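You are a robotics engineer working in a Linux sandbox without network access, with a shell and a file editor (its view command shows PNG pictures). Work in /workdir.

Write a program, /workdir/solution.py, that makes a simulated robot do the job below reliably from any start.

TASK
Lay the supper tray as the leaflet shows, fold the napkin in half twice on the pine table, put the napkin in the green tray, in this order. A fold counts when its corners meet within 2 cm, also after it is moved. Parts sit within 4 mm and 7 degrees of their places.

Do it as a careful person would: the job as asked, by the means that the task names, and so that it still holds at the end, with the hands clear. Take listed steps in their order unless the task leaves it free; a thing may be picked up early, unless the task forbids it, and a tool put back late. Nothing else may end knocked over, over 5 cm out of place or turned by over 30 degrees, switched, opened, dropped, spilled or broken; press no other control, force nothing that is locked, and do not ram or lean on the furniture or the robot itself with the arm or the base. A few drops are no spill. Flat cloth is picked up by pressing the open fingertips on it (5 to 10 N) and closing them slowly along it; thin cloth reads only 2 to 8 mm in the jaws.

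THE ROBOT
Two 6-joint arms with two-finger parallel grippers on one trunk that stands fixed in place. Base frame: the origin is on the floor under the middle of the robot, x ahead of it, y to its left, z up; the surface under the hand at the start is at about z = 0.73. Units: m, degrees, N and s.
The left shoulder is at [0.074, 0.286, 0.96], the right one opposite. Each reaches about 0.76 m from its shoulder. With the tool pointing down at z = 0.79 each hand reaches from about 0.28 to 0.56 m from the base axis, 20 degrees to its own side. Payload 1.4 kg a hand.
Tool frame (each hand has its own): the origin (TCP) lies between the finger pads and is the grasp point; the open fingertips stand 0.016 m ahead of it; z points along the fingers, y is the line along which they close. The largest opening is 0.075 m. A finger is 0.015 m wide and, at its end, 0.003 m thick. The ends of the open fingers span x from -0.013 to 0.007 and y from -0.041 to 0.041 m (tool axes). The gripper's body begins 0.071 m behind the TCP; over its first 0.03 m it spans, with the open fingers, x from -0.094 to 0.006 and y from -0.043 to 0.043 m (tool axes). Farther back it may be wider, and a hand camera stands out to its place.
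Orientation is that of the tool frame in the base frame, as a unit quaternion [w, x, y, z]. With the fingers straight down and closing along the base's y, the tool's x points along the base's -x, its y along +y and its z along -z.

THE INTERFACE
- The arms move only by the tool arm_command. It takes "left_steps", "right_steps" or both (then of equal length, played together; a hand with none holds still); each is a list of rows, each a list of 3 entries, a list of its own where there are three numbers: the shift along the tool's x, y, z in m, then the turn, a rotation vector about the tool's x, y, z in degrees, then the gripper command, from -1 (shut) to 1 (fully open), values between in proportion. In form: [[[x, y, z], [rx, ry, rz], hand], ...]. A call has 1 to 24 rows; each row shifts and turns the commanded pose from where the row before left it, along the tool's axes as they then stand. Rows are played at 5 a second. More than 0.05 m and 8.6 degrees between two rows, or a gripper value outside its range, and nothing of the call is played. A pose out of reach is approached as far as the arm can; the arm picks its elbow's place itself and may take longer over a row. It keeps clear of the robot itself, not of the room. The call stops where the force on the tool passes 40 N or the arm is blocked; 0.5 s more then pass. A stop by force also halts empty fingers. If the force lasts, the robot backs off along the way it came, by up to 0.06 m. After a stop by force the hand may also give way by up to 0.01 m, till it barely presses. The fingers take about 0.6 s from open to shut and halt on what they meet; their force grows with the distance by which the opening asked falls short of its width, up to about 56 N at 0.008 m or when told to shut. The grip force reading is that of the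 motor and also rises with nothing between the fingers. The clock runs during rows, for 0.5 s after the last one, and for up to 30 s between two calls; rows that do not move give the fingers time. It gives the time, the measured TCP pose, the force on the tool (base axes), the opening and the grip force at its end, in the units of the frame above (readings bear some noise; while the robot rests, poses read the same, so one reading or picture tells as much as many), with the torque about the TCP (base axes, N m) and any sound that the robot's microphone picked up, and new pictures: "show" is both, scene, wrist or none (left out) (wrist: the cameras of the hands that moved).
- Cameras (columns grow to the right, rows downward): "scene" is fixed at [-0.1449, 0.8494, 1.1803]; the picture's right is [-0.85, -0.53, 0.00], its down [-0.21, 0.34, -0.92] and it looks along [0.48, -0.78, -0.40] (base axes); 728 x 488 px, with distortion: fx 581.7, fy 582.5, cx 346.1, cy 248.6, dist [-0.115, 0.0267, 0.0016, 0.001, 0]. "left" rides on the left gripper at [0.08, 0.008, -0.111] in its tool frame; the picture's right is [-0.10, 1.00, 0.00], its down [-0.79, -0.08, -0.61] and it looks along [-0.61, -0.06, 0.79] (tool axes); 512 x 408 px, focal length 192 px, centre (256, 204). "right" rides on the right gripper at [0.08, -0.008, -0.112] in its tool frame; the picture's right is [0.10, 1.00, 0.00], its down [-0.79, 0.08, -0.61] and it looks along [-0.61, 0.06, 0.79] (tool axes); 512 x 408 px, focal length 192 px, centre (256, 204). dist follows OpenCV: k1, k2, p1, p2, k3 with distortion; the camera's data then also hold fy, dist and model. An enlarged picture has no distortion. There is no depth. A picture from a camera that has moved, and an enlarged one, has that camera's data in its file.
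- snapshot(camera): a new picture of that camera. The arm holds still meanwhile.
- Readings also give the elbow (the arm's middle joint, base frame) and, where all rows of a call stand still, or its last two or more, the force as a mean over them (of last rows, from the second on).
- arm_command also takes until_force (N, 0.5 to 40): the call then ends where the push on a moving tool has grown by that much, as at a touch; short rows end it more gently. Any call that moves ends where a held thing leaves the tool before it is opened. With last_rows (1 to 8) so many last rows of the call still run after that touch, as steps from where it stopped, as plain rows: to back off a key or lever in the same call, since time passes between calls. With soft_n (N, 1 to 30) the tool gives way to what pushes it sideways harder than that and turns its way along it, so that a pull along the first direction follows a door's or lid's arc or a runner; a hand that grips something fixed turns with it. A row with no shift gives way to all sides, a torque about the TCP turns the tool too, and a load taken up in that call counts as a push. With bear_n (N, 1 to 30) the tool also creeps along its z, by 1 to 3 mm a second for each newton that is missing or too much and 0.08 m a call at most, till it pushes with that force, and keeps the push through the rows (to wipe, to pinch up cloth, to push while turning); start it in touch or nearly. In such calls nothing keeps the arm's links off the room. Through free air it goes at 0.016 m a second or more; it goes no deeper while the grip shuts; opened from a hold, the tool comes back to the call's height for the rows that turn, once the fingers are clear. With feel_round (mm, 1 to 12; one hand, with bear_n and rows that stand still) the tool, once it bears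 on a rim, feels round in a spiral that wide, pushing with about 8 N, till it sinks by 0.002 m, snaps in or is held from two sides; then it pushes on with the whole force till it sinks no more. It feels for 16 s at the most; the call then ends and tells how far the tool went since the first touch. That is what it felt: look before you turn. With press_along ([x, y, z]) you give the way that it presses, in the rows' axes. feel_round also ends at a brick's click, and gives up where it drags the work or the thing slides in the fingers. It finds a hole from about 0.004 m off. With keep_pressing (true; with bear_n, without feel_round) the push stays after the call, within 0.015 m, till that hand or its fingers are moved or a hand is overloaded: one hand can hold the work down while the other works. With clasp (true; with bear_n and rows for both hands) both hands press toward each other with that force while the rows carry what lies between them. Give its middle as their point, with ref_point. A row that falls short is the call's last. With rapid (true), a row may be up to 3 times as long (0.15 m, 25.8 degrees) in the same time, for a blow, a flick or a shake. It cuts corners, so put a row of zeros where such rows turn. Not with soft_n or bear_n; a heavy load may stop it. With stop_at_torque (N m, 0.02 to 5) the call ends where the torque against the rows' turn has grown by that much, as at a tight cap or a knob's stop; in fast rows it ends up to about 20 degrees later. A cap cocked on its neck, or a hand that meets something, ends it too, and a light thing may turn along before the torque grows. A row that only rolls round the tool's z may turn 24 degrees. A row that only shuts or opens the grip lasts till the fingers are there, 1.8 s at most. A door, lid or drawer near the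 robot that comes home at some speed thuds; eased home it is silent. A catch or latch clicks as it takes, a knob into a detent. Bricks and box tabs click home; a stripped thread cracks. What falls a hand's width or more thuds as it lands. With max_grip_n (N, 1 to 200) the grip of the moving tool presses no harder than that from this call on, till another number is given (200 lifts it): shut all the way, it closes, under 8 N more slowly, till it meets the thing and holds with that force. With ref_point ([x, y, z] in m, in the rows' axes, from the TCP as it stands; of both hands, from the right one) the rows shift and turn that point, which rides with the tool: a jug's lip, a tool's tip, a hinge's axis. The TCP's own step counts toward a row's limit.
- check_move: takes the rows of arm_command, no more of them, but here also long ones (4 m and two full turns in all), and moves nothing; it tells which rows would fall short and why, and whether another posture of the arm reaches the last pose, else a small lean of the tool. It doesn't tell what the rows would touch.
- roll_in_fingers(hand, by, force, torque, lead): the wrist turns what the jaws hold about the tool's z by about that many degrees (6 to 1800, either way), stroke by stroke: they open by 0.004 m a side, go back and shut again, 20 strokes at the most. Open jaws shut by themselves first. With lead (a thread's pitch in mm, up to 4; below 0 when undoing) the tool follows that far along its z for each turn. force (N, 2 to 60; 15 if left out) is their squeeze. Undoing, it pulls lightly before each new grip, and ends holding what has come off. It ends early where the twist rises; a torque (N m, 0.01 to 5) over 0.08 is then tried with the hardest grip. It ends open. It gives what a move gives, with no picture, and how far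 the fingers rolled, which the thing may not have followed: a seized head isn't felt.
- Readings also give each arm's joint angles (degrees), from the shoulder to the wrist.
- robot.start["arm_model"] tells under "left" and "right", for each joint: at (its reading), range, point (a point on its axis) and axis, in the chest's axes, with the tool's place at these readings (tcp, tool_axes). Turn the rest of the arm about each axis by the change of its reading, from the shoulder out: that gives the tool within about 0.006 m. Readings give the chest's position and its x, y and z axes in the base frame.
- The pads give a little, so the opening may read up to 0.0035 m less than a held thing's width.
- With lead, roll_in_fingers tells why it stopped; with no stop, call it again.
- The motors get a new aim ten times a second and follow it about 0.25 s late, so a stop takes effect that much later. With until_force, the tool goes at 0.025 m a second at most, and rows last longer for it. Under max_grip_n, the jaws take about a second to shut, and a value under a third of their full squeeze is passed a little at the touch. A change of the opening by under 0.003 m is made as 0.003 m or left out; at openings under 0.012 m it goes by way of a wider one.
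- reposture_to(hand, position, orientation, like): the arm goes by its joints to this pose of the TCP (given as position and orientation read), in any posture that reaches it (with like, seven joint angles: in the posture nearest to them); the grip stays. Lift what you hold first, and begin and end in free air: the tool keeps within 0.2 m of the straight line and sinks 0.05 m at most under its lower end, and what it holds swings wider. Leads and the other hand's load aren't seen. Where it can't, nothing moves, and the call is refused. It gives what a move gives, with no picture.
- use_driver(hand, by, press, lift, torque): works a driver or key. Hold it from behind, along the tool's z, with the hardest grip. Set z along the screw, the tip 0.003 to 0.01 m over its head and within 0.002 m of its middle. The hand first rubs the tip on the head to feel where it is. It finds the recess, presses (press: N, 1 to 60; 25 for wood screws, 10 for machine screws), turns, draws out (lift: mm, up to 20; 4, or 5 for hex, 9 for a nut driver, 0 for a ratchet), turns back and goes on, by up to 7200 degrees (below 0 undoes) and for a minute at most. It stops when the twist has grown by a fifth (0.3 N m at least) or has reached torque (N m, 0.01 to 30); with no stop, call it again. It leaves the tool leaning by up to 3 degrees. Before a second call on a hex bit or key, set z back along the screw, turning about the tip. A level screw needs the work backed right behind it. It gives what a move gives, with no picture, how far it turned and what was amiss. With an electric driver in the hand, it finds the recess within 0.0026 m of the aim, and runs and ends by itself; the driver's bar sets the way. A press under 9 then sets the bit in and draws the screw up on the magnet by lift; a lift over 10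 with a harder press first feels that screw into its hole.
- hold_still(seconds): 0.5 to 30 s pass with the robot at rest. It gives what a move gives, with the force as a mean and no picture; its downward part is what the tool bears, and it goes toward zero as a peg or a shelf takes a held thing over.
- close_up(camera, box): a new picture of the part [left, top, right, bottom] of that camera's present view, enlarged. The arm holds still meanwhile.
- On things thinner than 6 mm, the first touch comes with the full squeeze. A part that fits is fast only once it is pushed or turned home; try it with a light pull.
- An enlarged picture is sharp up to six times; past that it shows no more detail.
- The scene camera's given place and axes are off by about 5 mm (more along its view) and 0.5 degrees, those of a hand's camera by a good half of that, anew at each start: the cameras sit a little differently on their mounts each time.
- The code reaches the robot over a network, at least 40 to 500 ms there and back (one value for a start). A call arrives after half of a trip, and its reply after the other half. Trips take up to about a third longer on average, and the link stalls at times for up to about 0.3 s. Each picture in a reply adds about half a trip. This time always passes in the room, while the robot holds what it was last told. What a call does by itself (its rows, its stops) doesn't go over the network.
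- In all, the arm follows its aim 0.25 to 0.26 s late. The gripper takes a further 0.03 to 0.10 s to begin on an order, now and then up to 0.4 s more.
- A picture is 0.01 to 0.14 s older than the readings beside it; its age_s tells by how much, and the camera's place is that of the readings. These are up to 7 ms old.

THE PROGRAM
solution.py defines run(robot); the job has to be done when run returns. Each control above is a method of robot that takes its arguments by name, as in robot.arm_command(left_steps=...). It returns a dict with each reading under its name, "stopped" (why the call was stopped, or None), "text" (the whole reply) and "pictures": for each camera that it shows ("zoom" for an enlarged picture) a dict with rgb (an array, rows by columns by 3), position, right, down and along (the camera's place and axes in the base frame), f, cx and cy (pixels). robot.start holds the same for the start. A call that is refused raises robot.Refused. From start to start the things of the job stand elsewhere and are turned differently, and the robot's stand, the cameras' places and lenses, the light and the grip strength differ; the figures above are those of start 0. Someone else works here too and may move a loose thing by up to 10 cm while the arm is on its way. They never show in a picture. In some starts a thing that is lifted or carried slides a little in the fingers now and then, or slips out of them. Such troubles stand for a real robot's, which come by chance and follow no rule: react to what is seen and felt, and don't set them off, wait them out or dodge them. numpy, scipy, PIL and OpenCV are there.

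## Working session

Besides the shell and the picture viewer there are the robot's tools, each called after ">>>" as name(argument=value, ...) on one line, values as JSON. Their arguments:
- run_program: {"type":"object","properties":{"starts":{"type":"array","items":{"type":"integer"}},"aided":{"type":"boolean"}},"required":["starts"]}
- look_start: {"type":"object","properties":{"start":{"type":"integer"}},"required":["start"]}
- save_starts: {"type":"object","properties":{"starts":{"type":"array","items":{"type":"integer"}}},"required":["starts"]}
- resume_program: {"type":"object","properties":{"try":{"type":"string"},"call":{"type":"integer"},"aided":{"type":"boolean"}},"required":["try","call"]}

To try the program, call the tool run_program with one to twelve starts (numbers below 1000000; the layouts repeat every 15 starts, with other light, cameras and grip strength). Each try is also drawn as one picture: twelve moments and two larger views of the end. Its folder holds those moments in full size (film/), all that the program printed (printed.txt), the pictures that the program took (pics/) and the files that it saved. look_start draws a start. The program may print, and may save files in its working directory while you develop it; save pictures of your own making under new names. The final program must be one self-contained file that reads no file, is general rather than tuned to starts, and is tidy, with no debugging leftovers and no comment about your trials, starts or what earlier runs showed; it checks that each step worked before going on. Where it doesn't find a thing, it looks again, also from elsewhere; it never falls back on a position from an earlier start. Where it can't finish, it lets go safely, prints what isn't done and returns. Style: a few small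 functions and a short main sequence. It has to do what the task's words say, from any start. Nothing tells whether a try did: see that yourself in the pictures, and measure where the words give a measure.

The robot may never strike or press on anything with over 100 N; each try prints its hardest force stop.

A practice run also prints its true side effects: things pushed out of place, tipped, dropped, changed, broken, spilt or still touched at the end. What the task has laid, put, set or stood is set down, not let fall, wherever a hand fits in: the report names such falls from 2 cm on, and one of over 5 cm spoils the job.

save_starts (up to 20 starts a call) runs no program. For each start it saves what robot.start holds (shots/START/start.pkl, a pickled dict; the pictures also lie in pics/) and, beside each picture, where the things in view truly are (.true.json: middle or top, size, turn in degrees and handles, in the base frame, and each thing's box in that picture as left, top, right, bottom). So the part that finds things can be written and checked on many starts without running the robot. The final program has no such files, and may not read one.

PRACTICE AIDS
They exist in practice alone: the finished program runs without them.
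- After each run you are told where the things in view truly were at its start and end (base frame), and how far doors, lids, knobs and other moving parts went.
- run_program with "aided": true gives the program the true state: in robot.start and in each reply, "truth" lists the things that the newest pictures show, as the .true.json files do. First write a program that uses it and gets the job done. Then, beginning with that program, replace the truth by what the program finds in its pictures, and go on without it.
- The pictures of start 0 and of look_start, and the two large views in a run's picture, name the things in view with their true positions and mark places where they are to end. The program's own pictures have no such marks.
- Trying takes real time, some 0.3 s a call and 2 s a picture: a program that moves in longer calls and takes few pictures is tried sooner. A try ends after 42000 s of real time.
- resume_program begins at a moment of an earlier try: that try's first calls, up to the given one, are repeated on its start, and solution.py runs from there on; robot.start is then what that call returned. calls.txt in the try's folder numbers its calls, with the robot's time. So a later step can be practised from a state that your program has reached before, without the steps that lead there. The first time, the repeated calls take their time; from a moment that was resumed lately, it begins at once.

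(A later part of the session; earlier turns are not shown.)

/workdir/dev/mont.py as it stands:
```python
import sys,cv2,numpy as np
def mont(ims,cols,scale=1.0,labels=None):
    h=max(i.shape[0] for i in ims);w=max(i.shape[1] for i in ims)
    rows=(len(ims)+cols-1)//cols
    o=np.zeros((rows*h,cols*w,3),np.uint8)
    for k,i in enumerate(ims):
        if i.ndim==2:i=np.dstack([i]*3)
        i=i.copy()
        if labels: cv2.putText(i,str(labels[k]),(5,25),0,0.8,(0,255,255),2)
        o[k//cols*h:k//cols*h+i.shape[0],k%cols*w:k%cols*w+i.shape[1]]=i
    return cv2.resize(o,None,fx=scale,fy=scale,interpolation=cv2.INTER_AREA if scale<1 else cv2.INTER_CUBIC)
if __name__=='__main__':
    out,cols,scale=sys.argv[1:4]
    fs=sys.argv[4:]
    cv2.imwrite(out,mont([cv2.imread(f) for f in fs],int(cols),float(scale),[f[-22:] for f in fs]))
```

```bash
cd /workdir; cat src/a_base.py src/d_moving.py
```

```text
"""Lay the supper tray, fold the napkin twice and put it in the green tray.

The arms' readings are several degrees off, so each picture of a known thing
also refines a model of each arm's errors. All poses are 4 x 4 matrices in the
base frame, and are true poses unless they are called readings.
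"""
import contextlib
import functools
import itertools
from collections import namedtuple

import cv2
import numpy as np
from scipy import ndimage, signal
from scipy.spatial.transform import Rotation

TABLE = 0.73
HANDS = ("left", "right")
WIDE = 0.075    # largest opening of the jaws
TIP = 0.016     # how far the fingertips stand ahead of the TCP
STRETCHED = np.radians(25)    # with less bend in its elbow an arm no longer follows well
AHEAD, LEFT, UP = np.eye(3)


class Failed(Exception):
    """A step of the job could not be done."""


# ---------------------------------------------------------------- geometry

def unit(v):
    return v / np.maximum(np.linalg.norm(v, axis=-1, keepdims=True), 1e-12)


def turn(rotvec):
    return cv2.Rodrigues(np.array(rotvec, float))[0]


def turn_of(rotation):
    return Rotation.from_matrix(rotation).as_rotvec()


def pose(position=(0, 0, 0), rotation=np.eye(3)):
    result = np.eye(4)
    result[:3, :3], result[:3, 3] = rotation, position
    return result


def flat_pose(x, y, z=TABLE, yaw=0.0):
    return pose((x, y, z), turn(UP * np.radians(yaw)))


def yaw_of(direction):
    return np.degrees(np.arctan2(direction[1], direction[0]))


def level(frame):
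    return flat_pose(*frame[:3, 3], yaw_of(frame[:3, 0]))


def lean_of(frame):
    return np.degrees(np.arccos(np.clip(frame[2, 2], -1, 1)))


def apply(frame, points):
    return np.asarray(points) @ frame[:3, :3].T + frame[:3, 3]


def shifted(frame, by):
    return pose(frame[:3, 3] + by, frame[:3, :3])


def difference(a, b):
    """The shift and the turn, in base axes, that lead from pose a to pose b."""
    return np.r_[b[:3, 3] - a[:3, 3], turn_of(b[:3, :3] @ a[:3, :3].T)]


def advanced(frame, by):
    return pose(frame[:3, 3] + by[:3], turn(by[3:]) @ frame[:3, :3])


def pointing(yaw, tilt=0.0, roll=0.0):
    """Tool axes with the fingers leaning from straight down: by tilt toward yaw, by roll to the left of it."""
    return Rotation.from_euler("ZXY", [yaw, roll, 180 - tilt], degrees=True).as_matrix()


def tips_at(point, rotation):
    return pose(point - TIP * rotation[:, 2], rotation)


def finger_at(point, rotation, side, opening):
    """The tool's pose when the tip of the finger on that side is at the point."""
    return tips_at(point - rotation[:, 1] * np.sign(rotation[:, 1] @ side) * opening / 2, rotation)


def leaned(rotation, toward, degrees):
    return turn(np.cross(toward, UP) * np.radians(degrees)) @ rotation


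def circle(radius, count=48):
    angles = np.linspace(0, 2 * np.pi, count, endpoint=False)
    return radius * np.c_[np.cos(angles), np.sin(angles), np.zeros(count)]


class Chain:
    """Kinematics of one arm; joint angles are in radians."""

    def __init__(self, model, chest):
        self.used = [j for j, axis in enumerate(model["axis"]) if any(axis)]
        self.axes = unit(np.array(model["axis"])[self.used])
        self.points = np.array(model["point"])[self.used] + chest
        self.home = np.radians(model["at"])[self.used]
        self.limits = np.radians(model["range"])[self.used]
        self.tool = pose(model["tcp"] + chest, turn(turn_of(np.transpose(model["tool_axes"]))))

    def forward(self, joints):
        """The tool's pose and its Jacobian."""
        frame, axes, points = np.eye(4), [], []
        for axis, point, angle in zip(self.axes, self.points, joints - self.home):
            axes.append(frame[:3, :3] @ axis)
            points.append(apply(frame, point))
            rotation = turn(axis * angle)
            frame = frame @ pose(point - rotation @ point, rotation)
        frame = frame @ self.tool
        return frame, np.c_[np.cross(axes, frame[:3, 3] - points), axes].T

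    def inverse(self, target, joints):
        """Joint angles that come nearest to the target, and the distance left over."""
        for _ in range(25):
            frame, jacobian = self.forward(joints)
            error = difference(frame, target)
            if np.abs(error).max() < 2e-5:
                break
            step = jacobian.T @ np.linalg.solve(jacobian @ jacobian.T + 1e-5 * np.eye(6), error)
            joints = joints + step * min(1.0, 0.5 / np.abs(step).max())
            joints[2] = max(joints[2], STRETCHED - 0.15)
        return joints, np.linalg.norm(error)


class Estimate:
    """A Kalman filter over named groups of unknowns."""

    def __init__(self):
        self.mean, self.cov, self.slots = np.zeros(0), np.zeros((0, 0)), {}

    def reset(self, name, mean, sigma):
        if name not in self.slots:
            self.slots[name] = len(self.mean) + np.arange(len(sigma))
            self.mean = np.pad(self.mean, (0, len(sigma)))
            self.cov = np.pad(self.cov, (0, len(sigma)))
        self.fade(name, 0.0, sigma)
        self.mean[self.slots[name]] = mean

    def fade(self, name, kept, sigma):
        """Keep only a share of a group, and add new uncertainty to it."""
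        slot = self.slots[name]
        self.mean[slot] *= kept
        self.cov[slot] *= kept
        self.cov[:, slot] *= kept
        self.cov[slot, slot] += np.square(sigma)

    def get(self, name, mean=None):
        return (self.mean if mean is None else mean)[self.slots[name]]

    def put(self, name, frame, sigma):
        self.reset(name, np.r_[frame[:3, 3], turn_of(frame[:3, :3])], sigma)

    def where(self, name, mean=None):
        values = self.get(name, mean)
        return pose(values[:3], turn(values[3:]))

    def solve(self, residuals, names, mean, outlier):
        """A robust Gauss-Newton step from mean; the result is not yet taken over."""
        errors = residuals(mean)
        jacobian = np.zeros((len(errors), len(mean)))
        for i in np.concatenate([self.slots[name] for name in names]):
            nudged = mean.copy()
            nudged[i] += 1e-6
            jacobian[:, i] = (residuals(nudged) - errors) / 1e-6
        prior, step = np.linalg.inv(self.cov), np.zeros(len(mean))
        for scale in outlier * np.array([4, 2, 1, 1, 1]):
            weighted = jacobian.T / (1 + ((errors + jacobian @ step) / scale) ** 2) ** 2
            cov = np.linalg.inv(prior + weighted @ jacobian)
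            step = cov @ (prior @ (self.mean - mean) - weighted @ errors)
        return mean + step, (cov + cov.T) / 2

    def update(self, residuals, names, outlier):
        self.mean, self.cov = self.solve(residuals, names, self.mean, outlier)


# ---------------------------------------------------------------- moving

PLAY = np.radians(0.45)    # how far a joint at rest may lag behind its command


def row(begin, end, opening):
    step = np.linalg.inv(begin) @ end
    return [step[:3, 3].tolist(), np.degrees(turn_of(step[:3, :3])).tolist(),
            float(np.clip(2 * opening / WIDE - 1, -1, 1))]


def allowed(arm, path, opening):
    """Whether the arm can pass through these poses, with a little to spare toward the robot's body."""
    if min(map(arm.room, path)) < 1:
        return False
    readings = [arm.aim] + [arm.reading_for(shifted(target, (-0.005, 0, 0))) for target in path]
    steps = [row(a, b, opening) for a, b in zip(readings, readings[1:])]
    return "fall short" not in arm.robot.check_move(**{arm.hand + "_steps": steps})["text"]


def play(rows, show="none", **options):
    """Send each arm's rows of (reading, opening); the reply to the last call."""
    count = max(map(len, rows.values()))
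    for first in range(0, count, 24):
        steps = {}
        for arm, own in rows.items():
            for reading, arm.asked in own[first:first + 24]:
                reading = arm.drawn_in(reading)
                steps.setdefault(arm.hand + "_steps", []).append(row(arm.aim, reading, arm.asked))
                arm.aim = reading
        reply = arm.robot.arm_command(**steps, show=show if first + 24 >= count else "none", **options)
        reply["stopped"] = reply["stopped"] or next((key for key in reply if "out of reach" in key), None)
        for arm in rows:
            arm.read(reply)
            jacobian = arm.chain.forward(arm.joints)[1]
            lag = np.clip(np.linalg.pinv(jacobian) @ difference(arm.reading, arm.aim), -PLAY, PLAY)
            if reply["stopped"]:
                arm.aim, arm.load = arm.reading, 0.0
            elif not arm.load:
                arm.aim = advanced(arm.reading, jacobian @ lag)
        if reply["stopped"]:
            break
    return reply


def move(paths, step=0.03, opening=None, **options):
    """Lead each arm through its poses, the arms in step with each other; the opening is for the last leg."""
    rows, stations = {arm: [(arm.aim, None)] for arm in paths}, list(zip(*paths.values()))
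    for targets in stations:
        if min(arm.room(target) for arm, target in zip(paths, targets)) < 0:
            raise Failed("a pose is out of reach")
        legs = {arm: (rows[arm][-1][0], difference(rows[arm][-1][0], arm.reading_for(target)))
                for arm, target in zip(paths, targets)}
        count = 1 + int(max(max(np.linalg.norm(way[:3]) / step, np.linalg.norm(way[3:]) / 0.14)
                            for _, way in legs.values()))
        for arm, (begin, way) in legs.items():
            jaws = opening if opening is not None and targets is stations[-1] else arm.asked
            rows[arm] += [(advanced(begin, way * (i + 1) / count), jaws) for i in range(count)]
    settling = 3 if "show" in options else 0    # a picture is older than its readings
    reply = play({arm: own[1:] + settling * own[-1:] for arm, own in rows.items()}, **options)
    if reply["stopped"] and "until_force" not in options:
        raise Failed(f"a move was stopped: {reply['stopped']}")
    return reply


def grip(arms, opening, count=1, **options):
    return play({arm: [(arm.aim, value) for value in np.linspace(arm.asked, opening, count + 1)[1:]]
                 for arm in arms}, **options)


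def holding(arm):
    return arm.asked < 0.001 < arm.opening


def steer(targets):
    """A short move, reckoned from where the hands have got to, which makes up for the joints' friction."""
    errors = {arm: difference(arm.tool(), target) for arm, target in targets.items()}
    count = 1 + int(max(np.linalg.norm(error * [1, 1, 1, 0.1, 0.1, 0.1]) for error in errors.values()) / 0.007)
    reply = play({arm: [(advanced(arm.aim, error * (i + 1) / count), arm.asked) for i in range(count)]
                  for arm, error in errors.items()})
    TRACE("steer", *[np.round(difference(t, a.tool())[:3] * 1e3, 1) for a, t in targets.items()])  # DEV
    if reply["stopped"]:
        raise Failed(f"a move was stopped: {reply['stopped']}")


def glance(arm, around=None):
    """A new picture from this hand: all of its view, or enlarged to just hold the points."""
    if around is None:
        return View(arm, arm.robot.snapshot(camera=arm.hand)["pictures"][arm.hand])
    lens = arm.robot.start["pictures"][arm.hand]
    size = np.array(lens["rgb"].shape[1::-1])
    local = apply(np.linalg.inv(arm.tool() @ arm.camera_in_tool()), around)
    pixels = lens["f"] * local[:, :2] / np.maximum(local[:, 2:], 1e-3) + [lens["cx"], lens["cy"]]
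    low = np.clip(pixels.min(axis=0), 0, size - 64)
    box = np.r_[low, np.clip(pixels.max(axis=0), low + 64, size)]
    return View(arm, arm.robot.close_up(camera=arm.hand, box=[int(v) for v in box])["pictures"]["zoom"])
```

```bash
cd /workdir; cat src/f_finding.py src/g_laying.py
```

```text
# ---------------------------------------------------------------- finding a way

HOVER = 0.05
CLEAR = TABLE + 0.11    # a hand at this height passes over all that stands on the table


@functools.cache
def hand_points(opening):
    """Points all over the hand, in the tool's frame."""
    return np.concatenate([np.linspace(a, b, 5) for piece in gripper_pieces(opening) + WRIST
                           for a, b in itertools.combinations(np.array(piece), 2)])


def box_gaps(estimate, points, names):
    """How far each point stays from the nearest of these boxes."""
    gaps = np.ones(len(points))
    for name in estimate.slots.keys() & names:
        local, box = apply(np.linalg.inv(estimate.where(name)), points), BOXES[name]
        beside = (np.abs(local[:, :2] - np.outer(local[:, 2], (box.slope, 0))) - box.half).max(axis=1)
        gaps = np.minimum(gaps, np.maximum(beside, local[:, 2] - box.height))
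    return gaps


def clearance(estimate, points, but=None):
    """How far the points stay from the wall, the leaflet and the vessels."""
    gaps = [points[:, 1].min() - estimate.get("wall")[0], box_gaps(estimate, points, ["leaflet"]).min()]
    for name in VESSELS.keys() & estimate.slots.keys() - {but}:
        x, y, z = (points - estimate.get(name)[:3]).T
        gaps.append(np.maximum(np.hypot(x, y) - VESSELS[name].radius, z - VESSELS[name].height).min())
    return min(gaps)


def plan_way(arm, begin, end, points, heights, load=None):
    """The lowest, and then the straightest, way on which these points of the tool pass the other things."""
    def gap(frame):
        return clearance(arm.estimate, apply(frame, points), load)

    way = (end - begin)[:3, 3]
    halfway = arm.tool((arm.joints_for(begin)[0] + arm.joints_for(end)[0]) / 2)[:3, :3]
    asides = sorted(np.arange(-6, 7) * 0.02, key=abs)
    usable = functools.cache(lambda up: allowed(arm, [shifted(frame, up * UP) for frame in (begin, end)], arm.opening))
    for height, aside, share in itertools.product(heights, asides, (0.5, 0.25, 0.75)):
        if aside and not usable(height):
            continue
        bend = pose(begin[:3, 3] + share * way + aside * unit(np.cross(UP, way)), halfway)
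        if load:
            bend[:3, :3] = advanced(begin, share * difference(begin, end))[:3, :3]
        path = [shifted(frame, height * UP) for frame in (begin, bend, end)]
        needed = min(0.012, gap(path[0]) - 0.002, gap(path[2]) - 0.002)
        if all(gap(advanced(a, part * difference(a, b))) > needed for a, b in zip(path, path[1:])
               for part in np.linspace(0, 1, 9)) and allowed(arm, path, arm.opening):
            TRACE("way", height, share, round(aside, 2), round(needed, 3))  # DEV
            return path
    raise Failed("there is no free way for the hand")


def travel(arm, target, opening):
    """Take the empty hand up, across and down to a pose."""
    begin, end = (shifted(frame, max(0, CLEAR - frame[2, 3]) * UP) for frame in (arm.tool(), target))
    path = plan_way(arm, begin, end, hand_points(max(opening, arm.opening)), (0, -0.02, -0.035))
    move({arm: path + [target] * (not np.allclose(path[-1], target))}, opening=opening)


def overlook(arm, point, distance=0.32):
    """A pose from which the hand's camera has the point in the middle of its free view."""
    yaw = yaw_of(point - arm.chain.points[0])
    sight = arm.mount[:3, 3] + distance * np.array([-0.2, 0, 0.98])
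    targets = [pose(point - pointing(yaw, tilt) @ sight, pointing(yaw, tilt)) for tilt in range(-10, 46, 5)]
    return max(targets, key=lambda target: min(arm.room(target), 25))


# ---------------------------------------------------------------- finding the tableware

# How uncertain the place and the turn of a thing are.
STANDING = [0.02, 0.02, 0.0005, 0.01, 0.01, 1e-4]
PERCHED = [0.01, 0.01, 0.003, 0.08, 0.08, 1e-4]
LYING = [0.02, 0.02, 0.001, 0.015, 1e-4, 0.1]
HELD = [0.003, 0.003, 0.003, 0.03, 0.03, 0.03]
# Places to look at, in the tray's frame.
SEARCHED = [(0.17, 0, 0), (0.29, 0, 0), (0, 0.27, 0), (0, 0.38, 0), (0.2, 0.15, 0), (0, 0.15, 0), (0, 0, 0)]


def place_of(estimate, name):
    return estimate.where("tray") @ pose(PLACES[name])


def spot_vessel(view, name):
    """The place with the best round rim of the right size and colour."""
    vessel = VESSELS[name]
    masks = from_above(view, TABLE + vessel.height)
    dx, dy = np.gradient(cv2.GaussianBlur(np.log(masks["rgb"] + 10), (0, 0), 0.8), axis=(0, 1))
    grain = np.sum((dx + 1j * dy) ** 2, axis=2) / (np.sum(dx ** 2 + dy ** 2, axis=2) + 0.003) * masks["seen"]
    cells = np.add.outer(np.arange(-30, 31), 1j * np.arange(-30, 31)) * CELL
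    ring = np.exp(-((np.abs(cells) - vessel.radius) / CELL) ** 2)
    roundness = signal.fftconvolve(grain, ring * np.exp(-2j * np.angle(cells)) / ring.sum(), "same").real
    colour, napkin = (cv2.GaussianBlur(np.float32(masks[key]), (0, 0), 0.7 * vessel.radius / CELL)
                      for key in (vessel.colour, "blue"))
    reached = np.linalg.norm(GRID - view.arm.chain.points[0, :2], axis=2) < 0.72
    score = roundness * np.minimum(colour / (0.1 if vessel.colour == "navy" else 0.3), 1) * (napkin < 0.2) * reached
    cell = np.unravel_index(score.argmax(), score.shape)
    TRACE("spot", name, round(score[cell], 2), round(colour[cell], 2), GRID[cell])  # DEV
    return flat_pose(*GRID[cell]) if score[cell] > 0.35 else None


def spot_stick(view, name):
    """The pose of the best pale line, other than the one that the other chopstick makes."""
    estimate, height = view.arm.estimate, TABLE + STAND_TOP + STICK_THICK / 2
    masks = from_above(view, height)
    pale = np.log(masks["rgb"].min(axis=2) + 10)
    ridge = masks["seen"] & (cv2.morphologyEx(pale, cv2.MORPH_TOPHAT, np.ones((7, 7))) > 0.16)
    ridge &= ~ndimage.binary_closing(masks["blue"], iterations=5)
    for other in set(STICKS) & estimate.slots.keys() - {name}:
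        local = np.abs((GRID - estimate.get(other)[:2]) @ estimate.where(other)[:2, :2])
        ridge &= (local[..., 0] > 0.007) | (local[..., 1] > STICK_HALF + 0.01)
    ground = masks["wood"] | masks["brown"] | masks["red"] | masks["blue"]
    score, x, y, yaw = best_match(ridge, ground, masks["seen"], [rectangle(0.002, STICK_HALF)], range(-50, 51, 2))
    TRACE("spot", name, np.round([score, x, y, yaw], 3))  # DEV
    if score < 0.3:
        return None
    across, along = np.meshgrid(np.arange(-5, 6) * CELL, np.arange(-70, 71) * CELL)
    band = apply(flat_pose(x, y, height, yaw), np.dstack([across, along, 0 * along]))
    ridge, brown, red, seen = (sample(mask, (band[..., 1::-1] - GRID[0, 0, ::-1]) / CELL) > 0.5
                               for mask in (ridge, masks["brown"], masks["red"], masks["seen"]))
    # The thick end is where the line begins; what shows beside the line tells what it lies on.
    end = 8 + np.correlate(ridge[:, 4:7].any(axis=1), np.r_[np.full(8, -2.0), np.ones(24)])[:70].argmax()
    if not seen[end - 4, 5]:
        return None
    rails = brown[end:end + 52].any() and brown[end + 52:end + 105].any()
    support = REST_TOP if red[end:].mean() > 0.2 else STAND_TOP if rails else 0
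    end = view.on_plane(view.pixels(band[end, 5:6]), TABLE + support + STICK_THICK / 2)[0]
    return flat_pose(*end, yaw) @ pose((0, STICK_HALF, 0))


def look(arm, reply=None):
    """The reply's picture, or else a new one; the trays in it tell the arm's present errors."""
    view = View(arm, reply["pictures"][arm.hand]) if reply else glance(arm)
    view.trays = [name for name in TRAYS if fit(view, name, 0.007, 0.45)]
    return view


def measure(arm, name, frame):
    """Find a thing close to where it is expected, in an enlarged picture; in the fingers it may have slid down."""
    estimate = arm.estimate
    view = glance(arm, np.concatenate([apply(frame, BODIES[name] + margin) for margin in circle(0.018, 4)]))
    outlines = STICK_OUTLINES if name in STICKS else [held_edges(name) if holding(arm) else EDGES[name]]
    if holding(arm):
        sigma, guesses = HELD, [(0.004, 0), (0.008, 0), (0.008, -0.01 * UP)]
    elif name in STICKS:
        sigma, guesses = LYING, [(0.006, along * frame[:3, 1]) for along in (0, 0.008, -0.008, 0.016)]
    else:
        on_tray = box_gaps(estimate, frame[None, :3, 3], ["tray"])[0] < 0.02
        sigma, guesses = PERCHED if on_tray else STANDING, [(0.008, 0), (0.004, 0)]
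    for (reach, offset), edges in itertools.product(guesses, outlines):
        estimate.put(name, shifted(frame, offset), sigma)
        if name in VESSELS and fit(view, name, reach, 0.77, edges=edges):
            return True
        if (name in STICKS and fit(view, name, reach, 0.75, edges=edges + 4 * edges[2:3])
                and fit(view, name, 0.002, edges=4 * edges[2:3])):
            return True
    estimate.put(name, frame, sigma)
    return False


def find(view, name):
    """Search the whole view for a piece of tableware."""
    frame = (spot_vessel if name in VESSELS else spot_stick)(view, name)
    return frame is not None and measure(view.arm, name, frame)


def search(arm, names):
    """Look where the things were seen last, and then from elsewhere, till they are found."""
    estimate, missing = arm.estimate, list(names)
    tray = estimate.where("tray")
    points = [estimate.get(name)[:3] - 0.04 * LEFT * (name not in VESSELS)
              for name in names + ["stand"] * (names[0] in STICKS) if name in estimate.slots]
    for x, y, _ in points + list(apply(tray, SEARCHED if names[0] in VESSELS else SEARCHED[2:])):
        travel(arm, overlook(arm, np.array([max(x, 0.28), max(y, tray[1, 3] - 0.03), TABLE])), WIDE)
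        view = look(arm)
        missing = [name for name in missing if not find(view, name)]
        if not missing:
            return
    raise Failed(f"the {missing[0]} was not found")


# ---------------------------------------------------------------- laying the tray

def holds(name):
    """Ways to hold a thing, as the tilt and the tool's pose in the thing's frame."""
    if name in STICKS:
        return [(tilt, tips_at(np.array([0, -0.017, -0.002]), pointing(90, tilt))) for tilt in (0, -10, 10)]
    vessel, tilts = VESSELS[name], (0, 10, 20, 30, 35, 40, 45, 50)
    if 2 * vessel.radius < WIDE:
        return [(tilt, pose((-0.002, 0, 0.7 * vessel.height + 0.006), pointing(0, tilt))) for tilt in tilts]
    return [(tilt, tips_at(np.array([0.0002 * tilt - 0.005, side * (vessel.radius - 0.005), vessel.height - 0.015]),
                           pointing(0, tilt, -11 * side))) for side in (1, -1) for tilt in tilts]


def plan_grip(arm, name, opening):
    """The tool's poses, in the thing's frame, to take it where it is and to put it on its place."""
    estimate, plans = arm.estimate, []
    # A vessel may be turned about its upright; a chopstick rolls about its length to suit the jaws.
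    angles = np.arange(-135, 136, 15) if name in VESSELS else np.arange(0, 41, 5)
    spins = [pose(rotation=turn(np.radians(angle) * np.eye(3)[2 if name in VESSELS else 1])) for angle in angles]
    ends = level(estimate.where(name)), place_of(estimate, name)
    hands = hand_points(opening), hand_points(OPENINGS[name][2])

    def cost(tool, hand):
        gap = clearance(estimate, apply(tool, hand), name)
        room = min(arm.room(tool), arm.room(shifted(tool, HOVER * UP))) if gap > 0.003 else -1
        return 0.01 / min(gap, 0.02) + 8 / min(room, 35) if room > 2 else np.inf

    @functools.cache
    def free(end, spin, hold):
        tool = ends[end] @ spins[spin] @ holds(name)[hold][1]
        return allowed(arm, [shifted(tool, (-0.003, 0, HOVER)), tool], opening)

    turning = np.abs(np.subtract.outer(angles, angles)) / 300 if name in VESSELS else np.add.outer(angles, angles) / 30
    for k, (tilt, hold) in enumerate(holds(name)):
        costs = np.add.outer(*([cost(end @ spin @ hold, hand) for spin in spins] for end, hand in zip(ends, hands)))
        plans += [(costs[i, j] + turning[i, j] + abs(tilt) / 50, i, j, k)
                  for i, j in np.argwhere(np.isfinite(costs)) if abs(angles[i] - angles[j]) < 170]
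    for _, i, j, k in sorted(plans):
        if free(0, i, k) and free(1, j, k):
            TRACE("plan", name, round(_, 2), "tilt", holds(name)[k][0], "spins", angles[i], angles[j])  # DEV
            return spins[i] @ holds(name)[k][1], spins[j] @ holds(name)[k][1]
    raise Failed(f"the {name} can't be reached")


def pick_up(arm, name, hold, opening):
    """Close in on a thing, looking once more just before the fingers reach it, and take it; the hold it got."""
    estimate = arm.estimate

    def above(height):
        return shifted(level(estimate.where(name)) @ hold, height * UP)

    travel(arm, above(HOVER), opening)
    look(arm)
    for heights in ([0.03], [0.012, 0.0]):
        if not measure(arm, name, level(estimate.where(name))):
            raise Failed(f"the {name} is no longer there")
        for height in heights:
            steer({arm: above(height)})
    TRACE("picture", arm, name)  # DEV
    if np.linalg.norm(difference(arm.tool(), above(0))[:3]) > 0.006:
        raise Failed(f"the fingers did not get round the {name}")
    grip([arm], 0.0, 4, max_grip_n=30)
    if not holding(arm):
        raise Failed(f"the fingers missed the {name}")
    # The shutting jaws bring the thing to their middle.
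    aside = np.linalg.inv(arm.tool())[1] @ above(0)[:, 3]
    return np.linalg.inv(estimate.where(name)) @ arm.tool() @ pose((0, aside, 0))


def set_down(arm, name, hold):
    """Carry a thing to its place, see how it lies in the fingers, and lower it till it all but touches."""
    estimate = arm.estimate
    points = np.r_[hand_points(arm.opening), apply(np.linalg.inv(hold), BODIES[name])]
    path = plan_way(arm, arm.tool(), place_of(estimate, name) @ hold, points, (0.026, 0.045, 0.08), name)
    move({arm: path[:1]}, step=0.008)
    move({arm: path[1:]}, step=0.02)
    for heights in ([0.02, 0.015], [0.011, 0.007, 0.003, 0]):
        view = look(arm)
        if not holding(arm):
            raise Failed(f"the {name} slipped out of the fingers")
        if "tray" not in view.trays and find_tray(view, "tray", False):
            return set_down(arm, name, hold)
        if measure(arm, name, arm.tool() @ np.linalg.inv(hold)):
            hold = np.linalg.inv(estimate.where(name)) @ arm.tool()
        TRACE("error", arm, name)  # DEV
        for height in heights:
            steer({arm: shifted(place_of(estimate, name) @ hold, height * UP)})
    TRACE("picture", arm, name)  # DEV
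    grip([arm], max(OPENINGS[name][2], arm.opening + 0.0033), 2)
    steer({arm: shifted(arm.tool(), HOVER * UP)})


def let_go(arm):
    """Lower what the hand holds till it touches down, open the fingers and raise the hand."""
    if holding(arm):
        for _ in range(3):
            grip([arm], 0.0, 20, bear_n=3)
        grip([arm], min(WIDE, arm.opening + 0.012), 2)
    if arm.tool()[2, 3] < CLEAR:
        play({arm: [(shifted(arm.aim, height * UP), arm.asked) for height in np.linspace(0.01, 0.06, 6)]})


def in_place(estimate, name, within):
    off = np.linalg.inv(place_of(estimate, name)) @ estimate.where(name)
    TRACE("off", name, np.round(off[:3, 3] * 1e3, 1), round(lean_of(off), 1))  # DEV
    if name in VESSELS:    # a vessel that stands level near its ring stands in it
        return np.linalg.norm(off[:3, 3]) < 0.005 and lean_of(off) < 3.5
    return np.linalg.norm(off[:2, 3]) < within and abs(yaw_of(off[:3, 0])) < 4


def lay(arm, name, seen=False):
    """Put a thing on its place, trying again till it is seen to sit there."""
    estimate = arm.estimate
    for tries in range(7):
        if not seen:
            search(arm, [name])
        if in_place(estimate, name, min(0.003 + 0.0003 * tries, 0.004)):
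            return
        beside = name in STICKS and np.linalg.norm(difference(estimate.where(name), place_of(estimate, name))[:3]) < 0.04
        opening = OPENINGS[name][2 if beside else 0]
        try:
            grip([arm], opening, 2)    # how near the hand may come to the robot's body depends on it
            take, put = plan_grip(arm, name, opening)
            set_down(arm, name, put @ np.linalg.inv(take) @ pick_up(arm, name, take, opening))
            look(arm)
            seen = measure(arm, name, place_of(estimate, name))
        except Failed as trouble:
            print(f"Trying the {name} again: {trouble}")
            let_go(arm)
            seen = False
    raise Failed(f"the {name} is not in its place")


def square_sticks(arm):
    """Close the jaws loosely round both chopsticks, as laying the second one pushes the first aside."""
    middle = np.mean([place_of(arm.estimate, name) for name in STICKS], axis=0)
    grip([arm], 0.034, 2)
    for roll in range(0, 26, 5):
        target = middle @ tips_at(np.array([0.0006, -0.005, -0.004 - 0.00015 * roll]), pointing(90, 0, roll))
        if allowed(arm, [shifted(target, (-0.003, 0, HOVER)), target], arm.asked):
            travel(arm, shifted(target, 0.03 * UP), arm.asked)
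            look(arm)
            for height in (0.012, 0.005, 0):
                steer({arm: shifted(target, height * UP)})
            grip([arm], 0.0175, 5)
            TRACE("tips", arm)  # DEV
            grip([arm], 0.03, 2)
            return steer({arm: shifted(target, HOVER * UP)})


def misplaced(arm):
    """Look over the tray for the things that are not in their places."""
    estimate = arm.estimate
    travel(arm, estimate.where("tray") @ lookout(0.012, -0.007, 0.18, 25, 0), WIDE)
    look(arm)
    return [name for name in PLACES if not (measure(arm, name, place_of(estimate, name)) and in_place(estimate, name, 0.003))]
```

```bash
cd /workdir; cat dev/head.py dev/build.py dev/off.py dev/t79.py dev/t78.py; ls runs | tail -5; ls runs/036*
```

```text
# ================================================================ dev harness
import sys, pickle, time, traceback, base64, zlib
np.set_printoptions(linewidth=200, suppress=True, precision=4)
A = np.array
class Rec:
    def __init__(s, robot):
        s.r = robot; s.start = robot.start; s.Refused = robot.Refused; s.log = [('start', {}, robot.start, None)]; s.last = dict(robot.start); s.arms = []; s.T = {}; s.note(robot.start); s.extra = {}; s.t0 = time.time()
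    def note(s, r):
        st = [t for t in r.get('truth') or [] if t['name'] == 'long chopstick']
        if st: s.T['sticks'] = st
        for t in r.get('truth') or []: s.T[t['name']] = t
    def state(s):
        if not s.arms: return None
        e = s.arms[0].estimate
        return pickle.dumps((e.__dict__, [{k: v for k, v in a.__dict__.items() if k not in ('robot', 'estimate', 'chain')} for a in s.arms], s.extra))
    def __getattr__(s, n):
        def f(**k):
            st = s.state()
            if time.time() - s.t0 > 2700: raise RuntimeError('wall time')
            r = getattr(s.r, n)(**k); s.last.update(r); s.note(r)
            q = dict(r); q['pictures'] = {c: {**p, 'rgb': cv2.imencode('.jpg', p['rgb'], [cv2.IMWRITE_JPEG_QUALITY, 94, cv2.IMWRITE_JPEG_SAMPLING_FACTOR, cv2.IMWRITE_JPEG_SAMPLING_FACTOR_444])[1].ravel()} for c, p in (r.get('pictures') or {}).items()}
            s.log.append((n, k, q, st))
            o = {a: b for a, b in k.items() if not a.endswith('_steps') and b != 'none'}
            if 't' in r and n != 'snapshot':
                print('#%d t=%.1f' % (len(s.log) - 1, r['t']), o or '', r.get('stopped') or '', *['%s%d %s F%s o=%.1f g=%.0f' % (h[0], len(k[h + '_steps']), np.round(r[h + '_position'], 3), r[h + '_force'], r[h + '_opening'] * 1e3, r[h + '_grip_force']) for h in HANDS if h + '_steps' in k])
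            elif n == 'check_move': 'fall short' in r['text'] and print('#%d' % (len(s.log) - 1), r['text'][:110])
            else: print('#%d' % (len(s.log) - 1), n, o)
            return r
        return f
REC = [None]
def TRACE(kind, *a):
    if kind == 'fit':
        view, name, mean, points, pixels, found, matched, res = a
        d = difference(view.arm.tool(), view.arm.tool(mean=mean)); e = view.arm.estimate
        print('   fit', view.arm.hand[0], name, len(found), int(found.sum()), int(matched), round(float(np.median(abs(res))), 2), 'arm', np.round(d[:3] * 1e3, 1), np.round(np.degrees(d[3:]), 1), 'at', np.round(e.get(name, mean)[:3], 4), np.round(np.degrees(e.get(name, mean)[3:]), 1))
    elif kind == 'final':
        for n in PLACES: print('FINAL', end=''); TRACE('error', a[0], n)
        print()
    elif kind == 'picture0': a[0].robot.snapshot(camera=a[0].hand)
    elif kind == 'arms': REC[0].arms = a[0]
    elif kind == 'picture': a[0].robot.snapshot(camera=a[0].hand); TRACE('error', *a)
    elif kind == 'error':
        arm, n = a; e = arm.estimate; T = REC[0].T
        if 'supper tray' not in T: return
        tr = T['supper tray']; W = np.linalg.inv(flat_pose(*tr['centre'][:2], TABLE, tr['yaw'] + 90)); L = np.linalg.inv(e.where('tray')) @ e.where(n)
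        h = VESSELS[n].height / 2 if n in VESSELS else 0; c = apply(L, [0, 0, h])
        t = T[n] if n in VESSELS else min(T['sticks'], key=lambda t: np.linalg.norm(apply(W, t['centre']) - c))
        print('   ERR', n, 'est-true', np.round((c - apply(W, t['centre'])) * 1e3, 1), 'true-place', np.round((apply(W, t['centre']) - PLACES[n] - UP * h) * 1e3, 1), 'tilt', round(lean_of(L), 1), t.get('tilt'), 'yaw', round(yaw_of(L[:3, 0]), 1), t.get('yaw'))
    elif kind == 'drift': print('   drift', a[0], *['%s%s' % ((d[:3] * 1e3).round(1), np.degrees(d[3:]).round(1)) for d in (difference(g, m.tool()) for m, g in a[1].items())])
    elif kind == 'tips': a[0].robot.close_up(camera=a[0].hand, box=[126, 70, 386, 278])
    elif kind == 'napkin':
        t = REC[0].T.get('napkin')
        if t: print('  napkin', a[0], t['own_corners'], t['top_z'], t['lies_open'])
    elif kind == 'corners':
        t = REC[0].T.get('napkin'); print('   corners', (a[0][:, :2] * 1e3).round().astype(int).tolist(), *[(np.array(x) * 1).tolist() for x in a[1:]])
        if t: print('  napkin seen', t['own_corners'], t['top_z'], t['lies_open'])
    elif kind == 'caught':
        T = REC[0].T
        if 'napkin' in T: g = T['green tray']; print('   NOTE caught', np.round(apply(np.linalg.inv(flat_pose(*g['centre'][:2], TABLE, g['yaw'] + 90)), T['napkin']['own_corners'][2]) * 1e3), g['centre'], g['yaw'], g.get('tilt'))
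    elif kind == 'scene': scene_zoom(*a)
    elif kind == 'truth':
        for n in a:
            t = REC[0].T.get(n)
            for t in (t if isinstance(t, list) else [t] if t else []): print('   TRUTH', n, {k: v for k, v in t.items() if k not in ('name', 'box', 'size', 'corners')})
    else: print('  ', kind, *a)
def scene_zoom(p, w):
    r = REC[0]; c = r.start['pictures']['scene']; d = A(p) - c['position']
    x, y = d @ c['right'] / (d @ c['along']), d @ c['down'] / (d @ c['along']); s = 1 + c['dist'][0] * (x * x + y * y)
    u = A([c['f'] * x * s + c['cx'], c['f'] * y * s + c['cy']]); h = w * c['f'] / np.linalg.norm(d); H, W = c['rgb'].shape[:2]
    try: r.close_up(camera='scene', box=[int(max(0, u[0] - h)), int(max(0, u[1] - h * .67)), int(min(W, u[0] + h)), int(min(H, u[1] + h * .67))])
    except r.Refused as e: print(e)
def resume(rec):
    now = rec.start; k = min(BLOBS, key=lambda k: np.linalg.norm(np.r_[now['left_position'], now['right_position']] - BLOBS[k][0]))
    start, state, T = pickle.loads(zlib.decompress(base64.b64decode(BLOBS[k][1]))); rec.start = start; rec.T = {**T, **rec.T}; rec.log[0] = ('start', {}, {**start, 'truth': list(T.values())}, None)
    e, arms_state, rec.extra = pickle.loads(state); est = Estimate(); arms = [Arm(rec, h, est) for h in HANDS]; est.__dict__.update(e)
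    for a, d in zip(arms, arms_state): a.__dict__.update(d); a.aim = a.reading; a.load = 0; a.asked = a.opening * (a.opening > .009)
    rec.arms = arms
    return arms, k
_run = globals().get('run')
def run(robot):
    sys.stdout = open('out.txt', 'w', buffering=1)
    rec = REC[0] = Rec(robot); t0 = time.time(); c0 = time.process_time()
    try: (globals().get('main') or _run)(rec)
    except Exception: traceback.print_exc(file=sys.stdout)
    finally: pickle.dump(rec.log, open('log.pkl', 'wb')); print('wall', time.time() - t0, 'cpu', time.process_time() - c0)
"""build.py final | build.py a.py+b.py+.. [RUN:CALL ...] -> solution.py ; RUN:CALL embeds the state after that call (resume(r) restores it)"""
import sys,glob,pickle,zlib,base64,numpy as np
src=''.join(open(f).read() for f in sorted(glob.glob('/workdir/src/*.py')))
a=sys.argv[1:]
if a==['final']: out=''.join(l for l in src.splitlines(True) if not l.rstrip().endswith('# DEV')).rstrip()+'\n'
else:
    out=src+open('/workdir/dev/head.py').read(); B={}
    for x in a[1:]:
        run,call=x.split(':'); log=pickle.load(open('/workdir/runs/%s/log.pkl'%run.replace('_','_start'),'rb')); call=int(call)
        s={k:v for k,v in log[0][2].items() if k not in('truth','text')}
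        s['pictures']={c:{**p,'rgb':np.zeros_like(p['rgb'])} for c,p in s['pictures'].items()}
        T={}
        for e in log[:call+1]:
            for t in e[2].get('truth') or []: T[t['name']]=t
        r=[e[2] for e in log[:call+1] if 'left_position' in e[2]][-1]
        B[int(run.split('_')[1])]=(list(r['left_position'])+list(r['right_position']),base64.b64encode(zlib.compress(pickle.dumps((s,log[call+1][3],T)))).decode())
    out+='\nBLOBS=%r\n'%B
    if a: out+=''.join(open('/workdir/dev/'+f).read() for f in a[0].split('+'))
compile(out,'solution.py','exec'); open('/workdir/solution.py','w').write(out); print(len(out.splitlines()),'lines')
"""offline helpers: exec the sources, draw fits"""
import glob,pickle,sys,time,json
from mont import mont
SHOWN=[];VERB=[True]
def TRACE(kind,*a):
    if kind=='fit':
        view,name,mean,points,pixels,found,matched,res=a
        TRACE.last=(name,len(found),int(found.sum()),int(matched),round(float(np.median(abs(res))),2))
        if VERB[0]: print('   fit',*TRACE.last)
        if not hasattr(view,'im'): view.im=cv2.resize(np.uint8(np.clip(view.rgb[...,::-1],0,255)),None,fx=2,fy=2,interpolation=cv2.INTER_CUBIC); SHOWN.append(view.im)
        u=view.pixels(apply(view.arm.estimate.where(name,mean),points),view.camera(mean))
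        for p,q,f in zip(u,pixels,found):
            cv2.circle(view.im,tuple(np.int32(p*2+1).tolist()),2 if view.f<250 else 5,(255,255,0) if f else (255,0,255),-1)
            if f: cv2.circle(view.im,tuple(np.int32(q*2+1).tolist()),1,(0,0,255),-1)
    elif VERB[0]: print('  ',kind,*a)
for f in sorted(glob.glob('/workdir/src/*.py')): exec(compile(open(f).read(),f,'exec'))
np.set_printoptions(linewidth=200,suppress=True,precision=4)
A=np.array
def load(run):
    log=pickle.load(open('/workdir/runs/'+run+'/log.pkl','rb'))
    for l in log:
        for p in (l[2].get('pictures') or {}).values():
            if p['rgb'].ndim==1: p['rgb']=cv2.imdecode(p['rgb'],1)
    return log
def arm_str(a):
    e=a.estimate.get(a.hand); return ' '.join(str(np.round(v,1)) for v in(np.degrees(e[:6]),e[6:9]*1e3,e[9:12]*1e3,e[12:15]*1e3,np.degrees(e[15:])))
class Replay:
    class Refused(Exception): pass
    def __init__(s,log): s.log=log; s.i=0; s.start=log[0][2]
    def __getattr__(s,n):
        def f(**k):
            s.i+=1; assert s.log[s.i][0]==n,(s.i,n,s.log[s.i][0]); return s.log[s.i][2]
        return f
def at_call(log,i):
    """arms in the state before call i, then having read its reply"""
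    e,st,extra=pickle.loads(log[i][3]); est=Estimate(); r=Replay(log); r.i=i; arms={h:Arm(r,h,est) for h in HANDS}; est.__dict__.update(e)
    for a,d in zip(arms.values(),st):
        a.__dict__.update(d)
        if a.hand+'_position' in log[i][2]: a.read(log[i][2])
    return arms
def view_at(log,i,h=None):
    arms=at_call(log,i); h=log[i][1].get('camera',h); P=log[i][2]['pictures']
    return View(arms[h],P.get('zoom') or P[h])
def truth_at(log,i):
    T={}
    for l in log[:i+1]:
        st=[t for t in l[2].get('truth') or [] if t['name']=='long chopstick']
        if st: T['sticks']=st
        for t in l[2].get('truth') or []: T[t['name']]=t
    return T
import sys,glob,re
for run in sys.argv[1:]:
  for d in sorted(glob.glob('/workdir/runs/%s_start*'%run)):
    L=open(d+'/out.txt').read().split('\n'); ts=[];out=[]
    for i,l in enumerate(L):
        m=re.match(r'#(\d+) t=([\d.]+)',l)
        if m: ts.append((float(m[2]),int(m[1]),l))
        if l.startswith('   HELD ['): out.append('%.1fs %s g=%s'%(ts[-1][0]-ts[-2][0],l[8:].split('] ')[0]+']',','.join(re.findall(r'g=(\d+)',ts[-1][2]))))
        if l.startswith('  napkin FOLD1'):
            c=eval(re.search(r'\[\[.*\]\]',l)[0]); out.append('F1 %d,%d'%((c[2][0]-c[1][0])*1e3,(c[3][0]-c[0][0])*1e3))
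    print(d[-3:],' | '.join(out))
import sys,glob,re,pickle,numpy as np
for run in sys.argv[1:]:
  for d in sorted(glob.glob('/workdir/runs/%s_start*'%run)):
    txt=open(d+'/out.txt').read(); log=None
    for m in re.finditer('napkin pinched',txt):
        log=log or pickle.load(open(d+'/log.pkl','rb')); t=txt[:m.start()]
        b=int(re.findall(r'^#(\d+)',t[:t.rindex('drift press')],re.M)[-1]); e=int(re.findall(r'^#(\d+)',t,re.M)[-1])
        cs=[np.array(eval(re.findall(r'napkin %s (\[\[.*\]\])'%k,txt[:m.end()+200])[-1]))[:,0]*1e3 for k in('seen','gathered','pinched')]
        for h,(f,n) in (('left',(1,2)),('right',(0,3))):
            z0=np.array(log[b][2][h+'_position'])
            out=['%.0f,%.0f'%tuple(((np.array(log[c][2][h+'_position'])-z0)*1e3+[0,0,1.3])[[0,2]]) for c in range(b+1,e+1) if log[c][0]=='arm_command']
            print(d[-3:],h[0],'Ty %.2f %.2f'%(log[b][2][h+'_wrist_torque'][1],log[b+1][2][h+'_wrist_torque'][1]),'Fz %.0f'%log[b][2][h+'_force'][2],*out,'| far %d %d near %d %d'%(cs[1][f]-cs[0][f],cs[2][f]-cs[1][f],cs[1][n]-cs[0][n],cs[2][n]-cs[1][n]),'o=%.1f'%(log[e][2][h+'_opening']*1e3),'dt %.1f'%(log[e][2]['t']-log[e-1][2]['t']))
036_start188
036_start189
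036_start190
036_start191
036_start194
runs/036_start180:
calls.txt
film
film.png
log.pkl
out.txt
pics
printed.txt
solution.py

runs/036_start181:
calls.txt
film
film.png
log.pkl
out.txt
pics
printed.txt
solution.py

runs/036_start182:
calls.txt
film
film.png
log.pkl
out.txt
pics
printed.txt
solution.py

runs/036_start184:
calls.txt
film
film.png
log.pkl
out.txt
pics
printed.txt
solution.py

runs/036_start185:
calls.txt
film
film.png
log.pkl
out.txt
pics
printed.txt
solution.py

runs/036_start186:
calls.txt
film
film.png
log.pkl
out.txt
pics
printed.txt
solution.py

runs/036_start187:
calls.txt
film
film.png
log.pkl
out.txt
pics
printed.txt
solution.py

runs/036_start188:
calls.txt
film
film.png
log.pkl
out.txt
pics
printed.txt
solution.py

runs/036_start189:
calls.txt
film
film.png
log.pkl
out.txt
pics
printed.txt
solution.py

runs/036_start190:
calls.txt
film
film.png
log.pkl
out.txt
pics
printed.txt
solution.py

runs/036_start191:
calls.txt
film
film.png
log.pkl
out.txt
pics
printed.txt
solution.py

runs/036_start194:
calls.txt
film
film.png
log.pkl
out.txt
pics
printed.txt
solution.py
```

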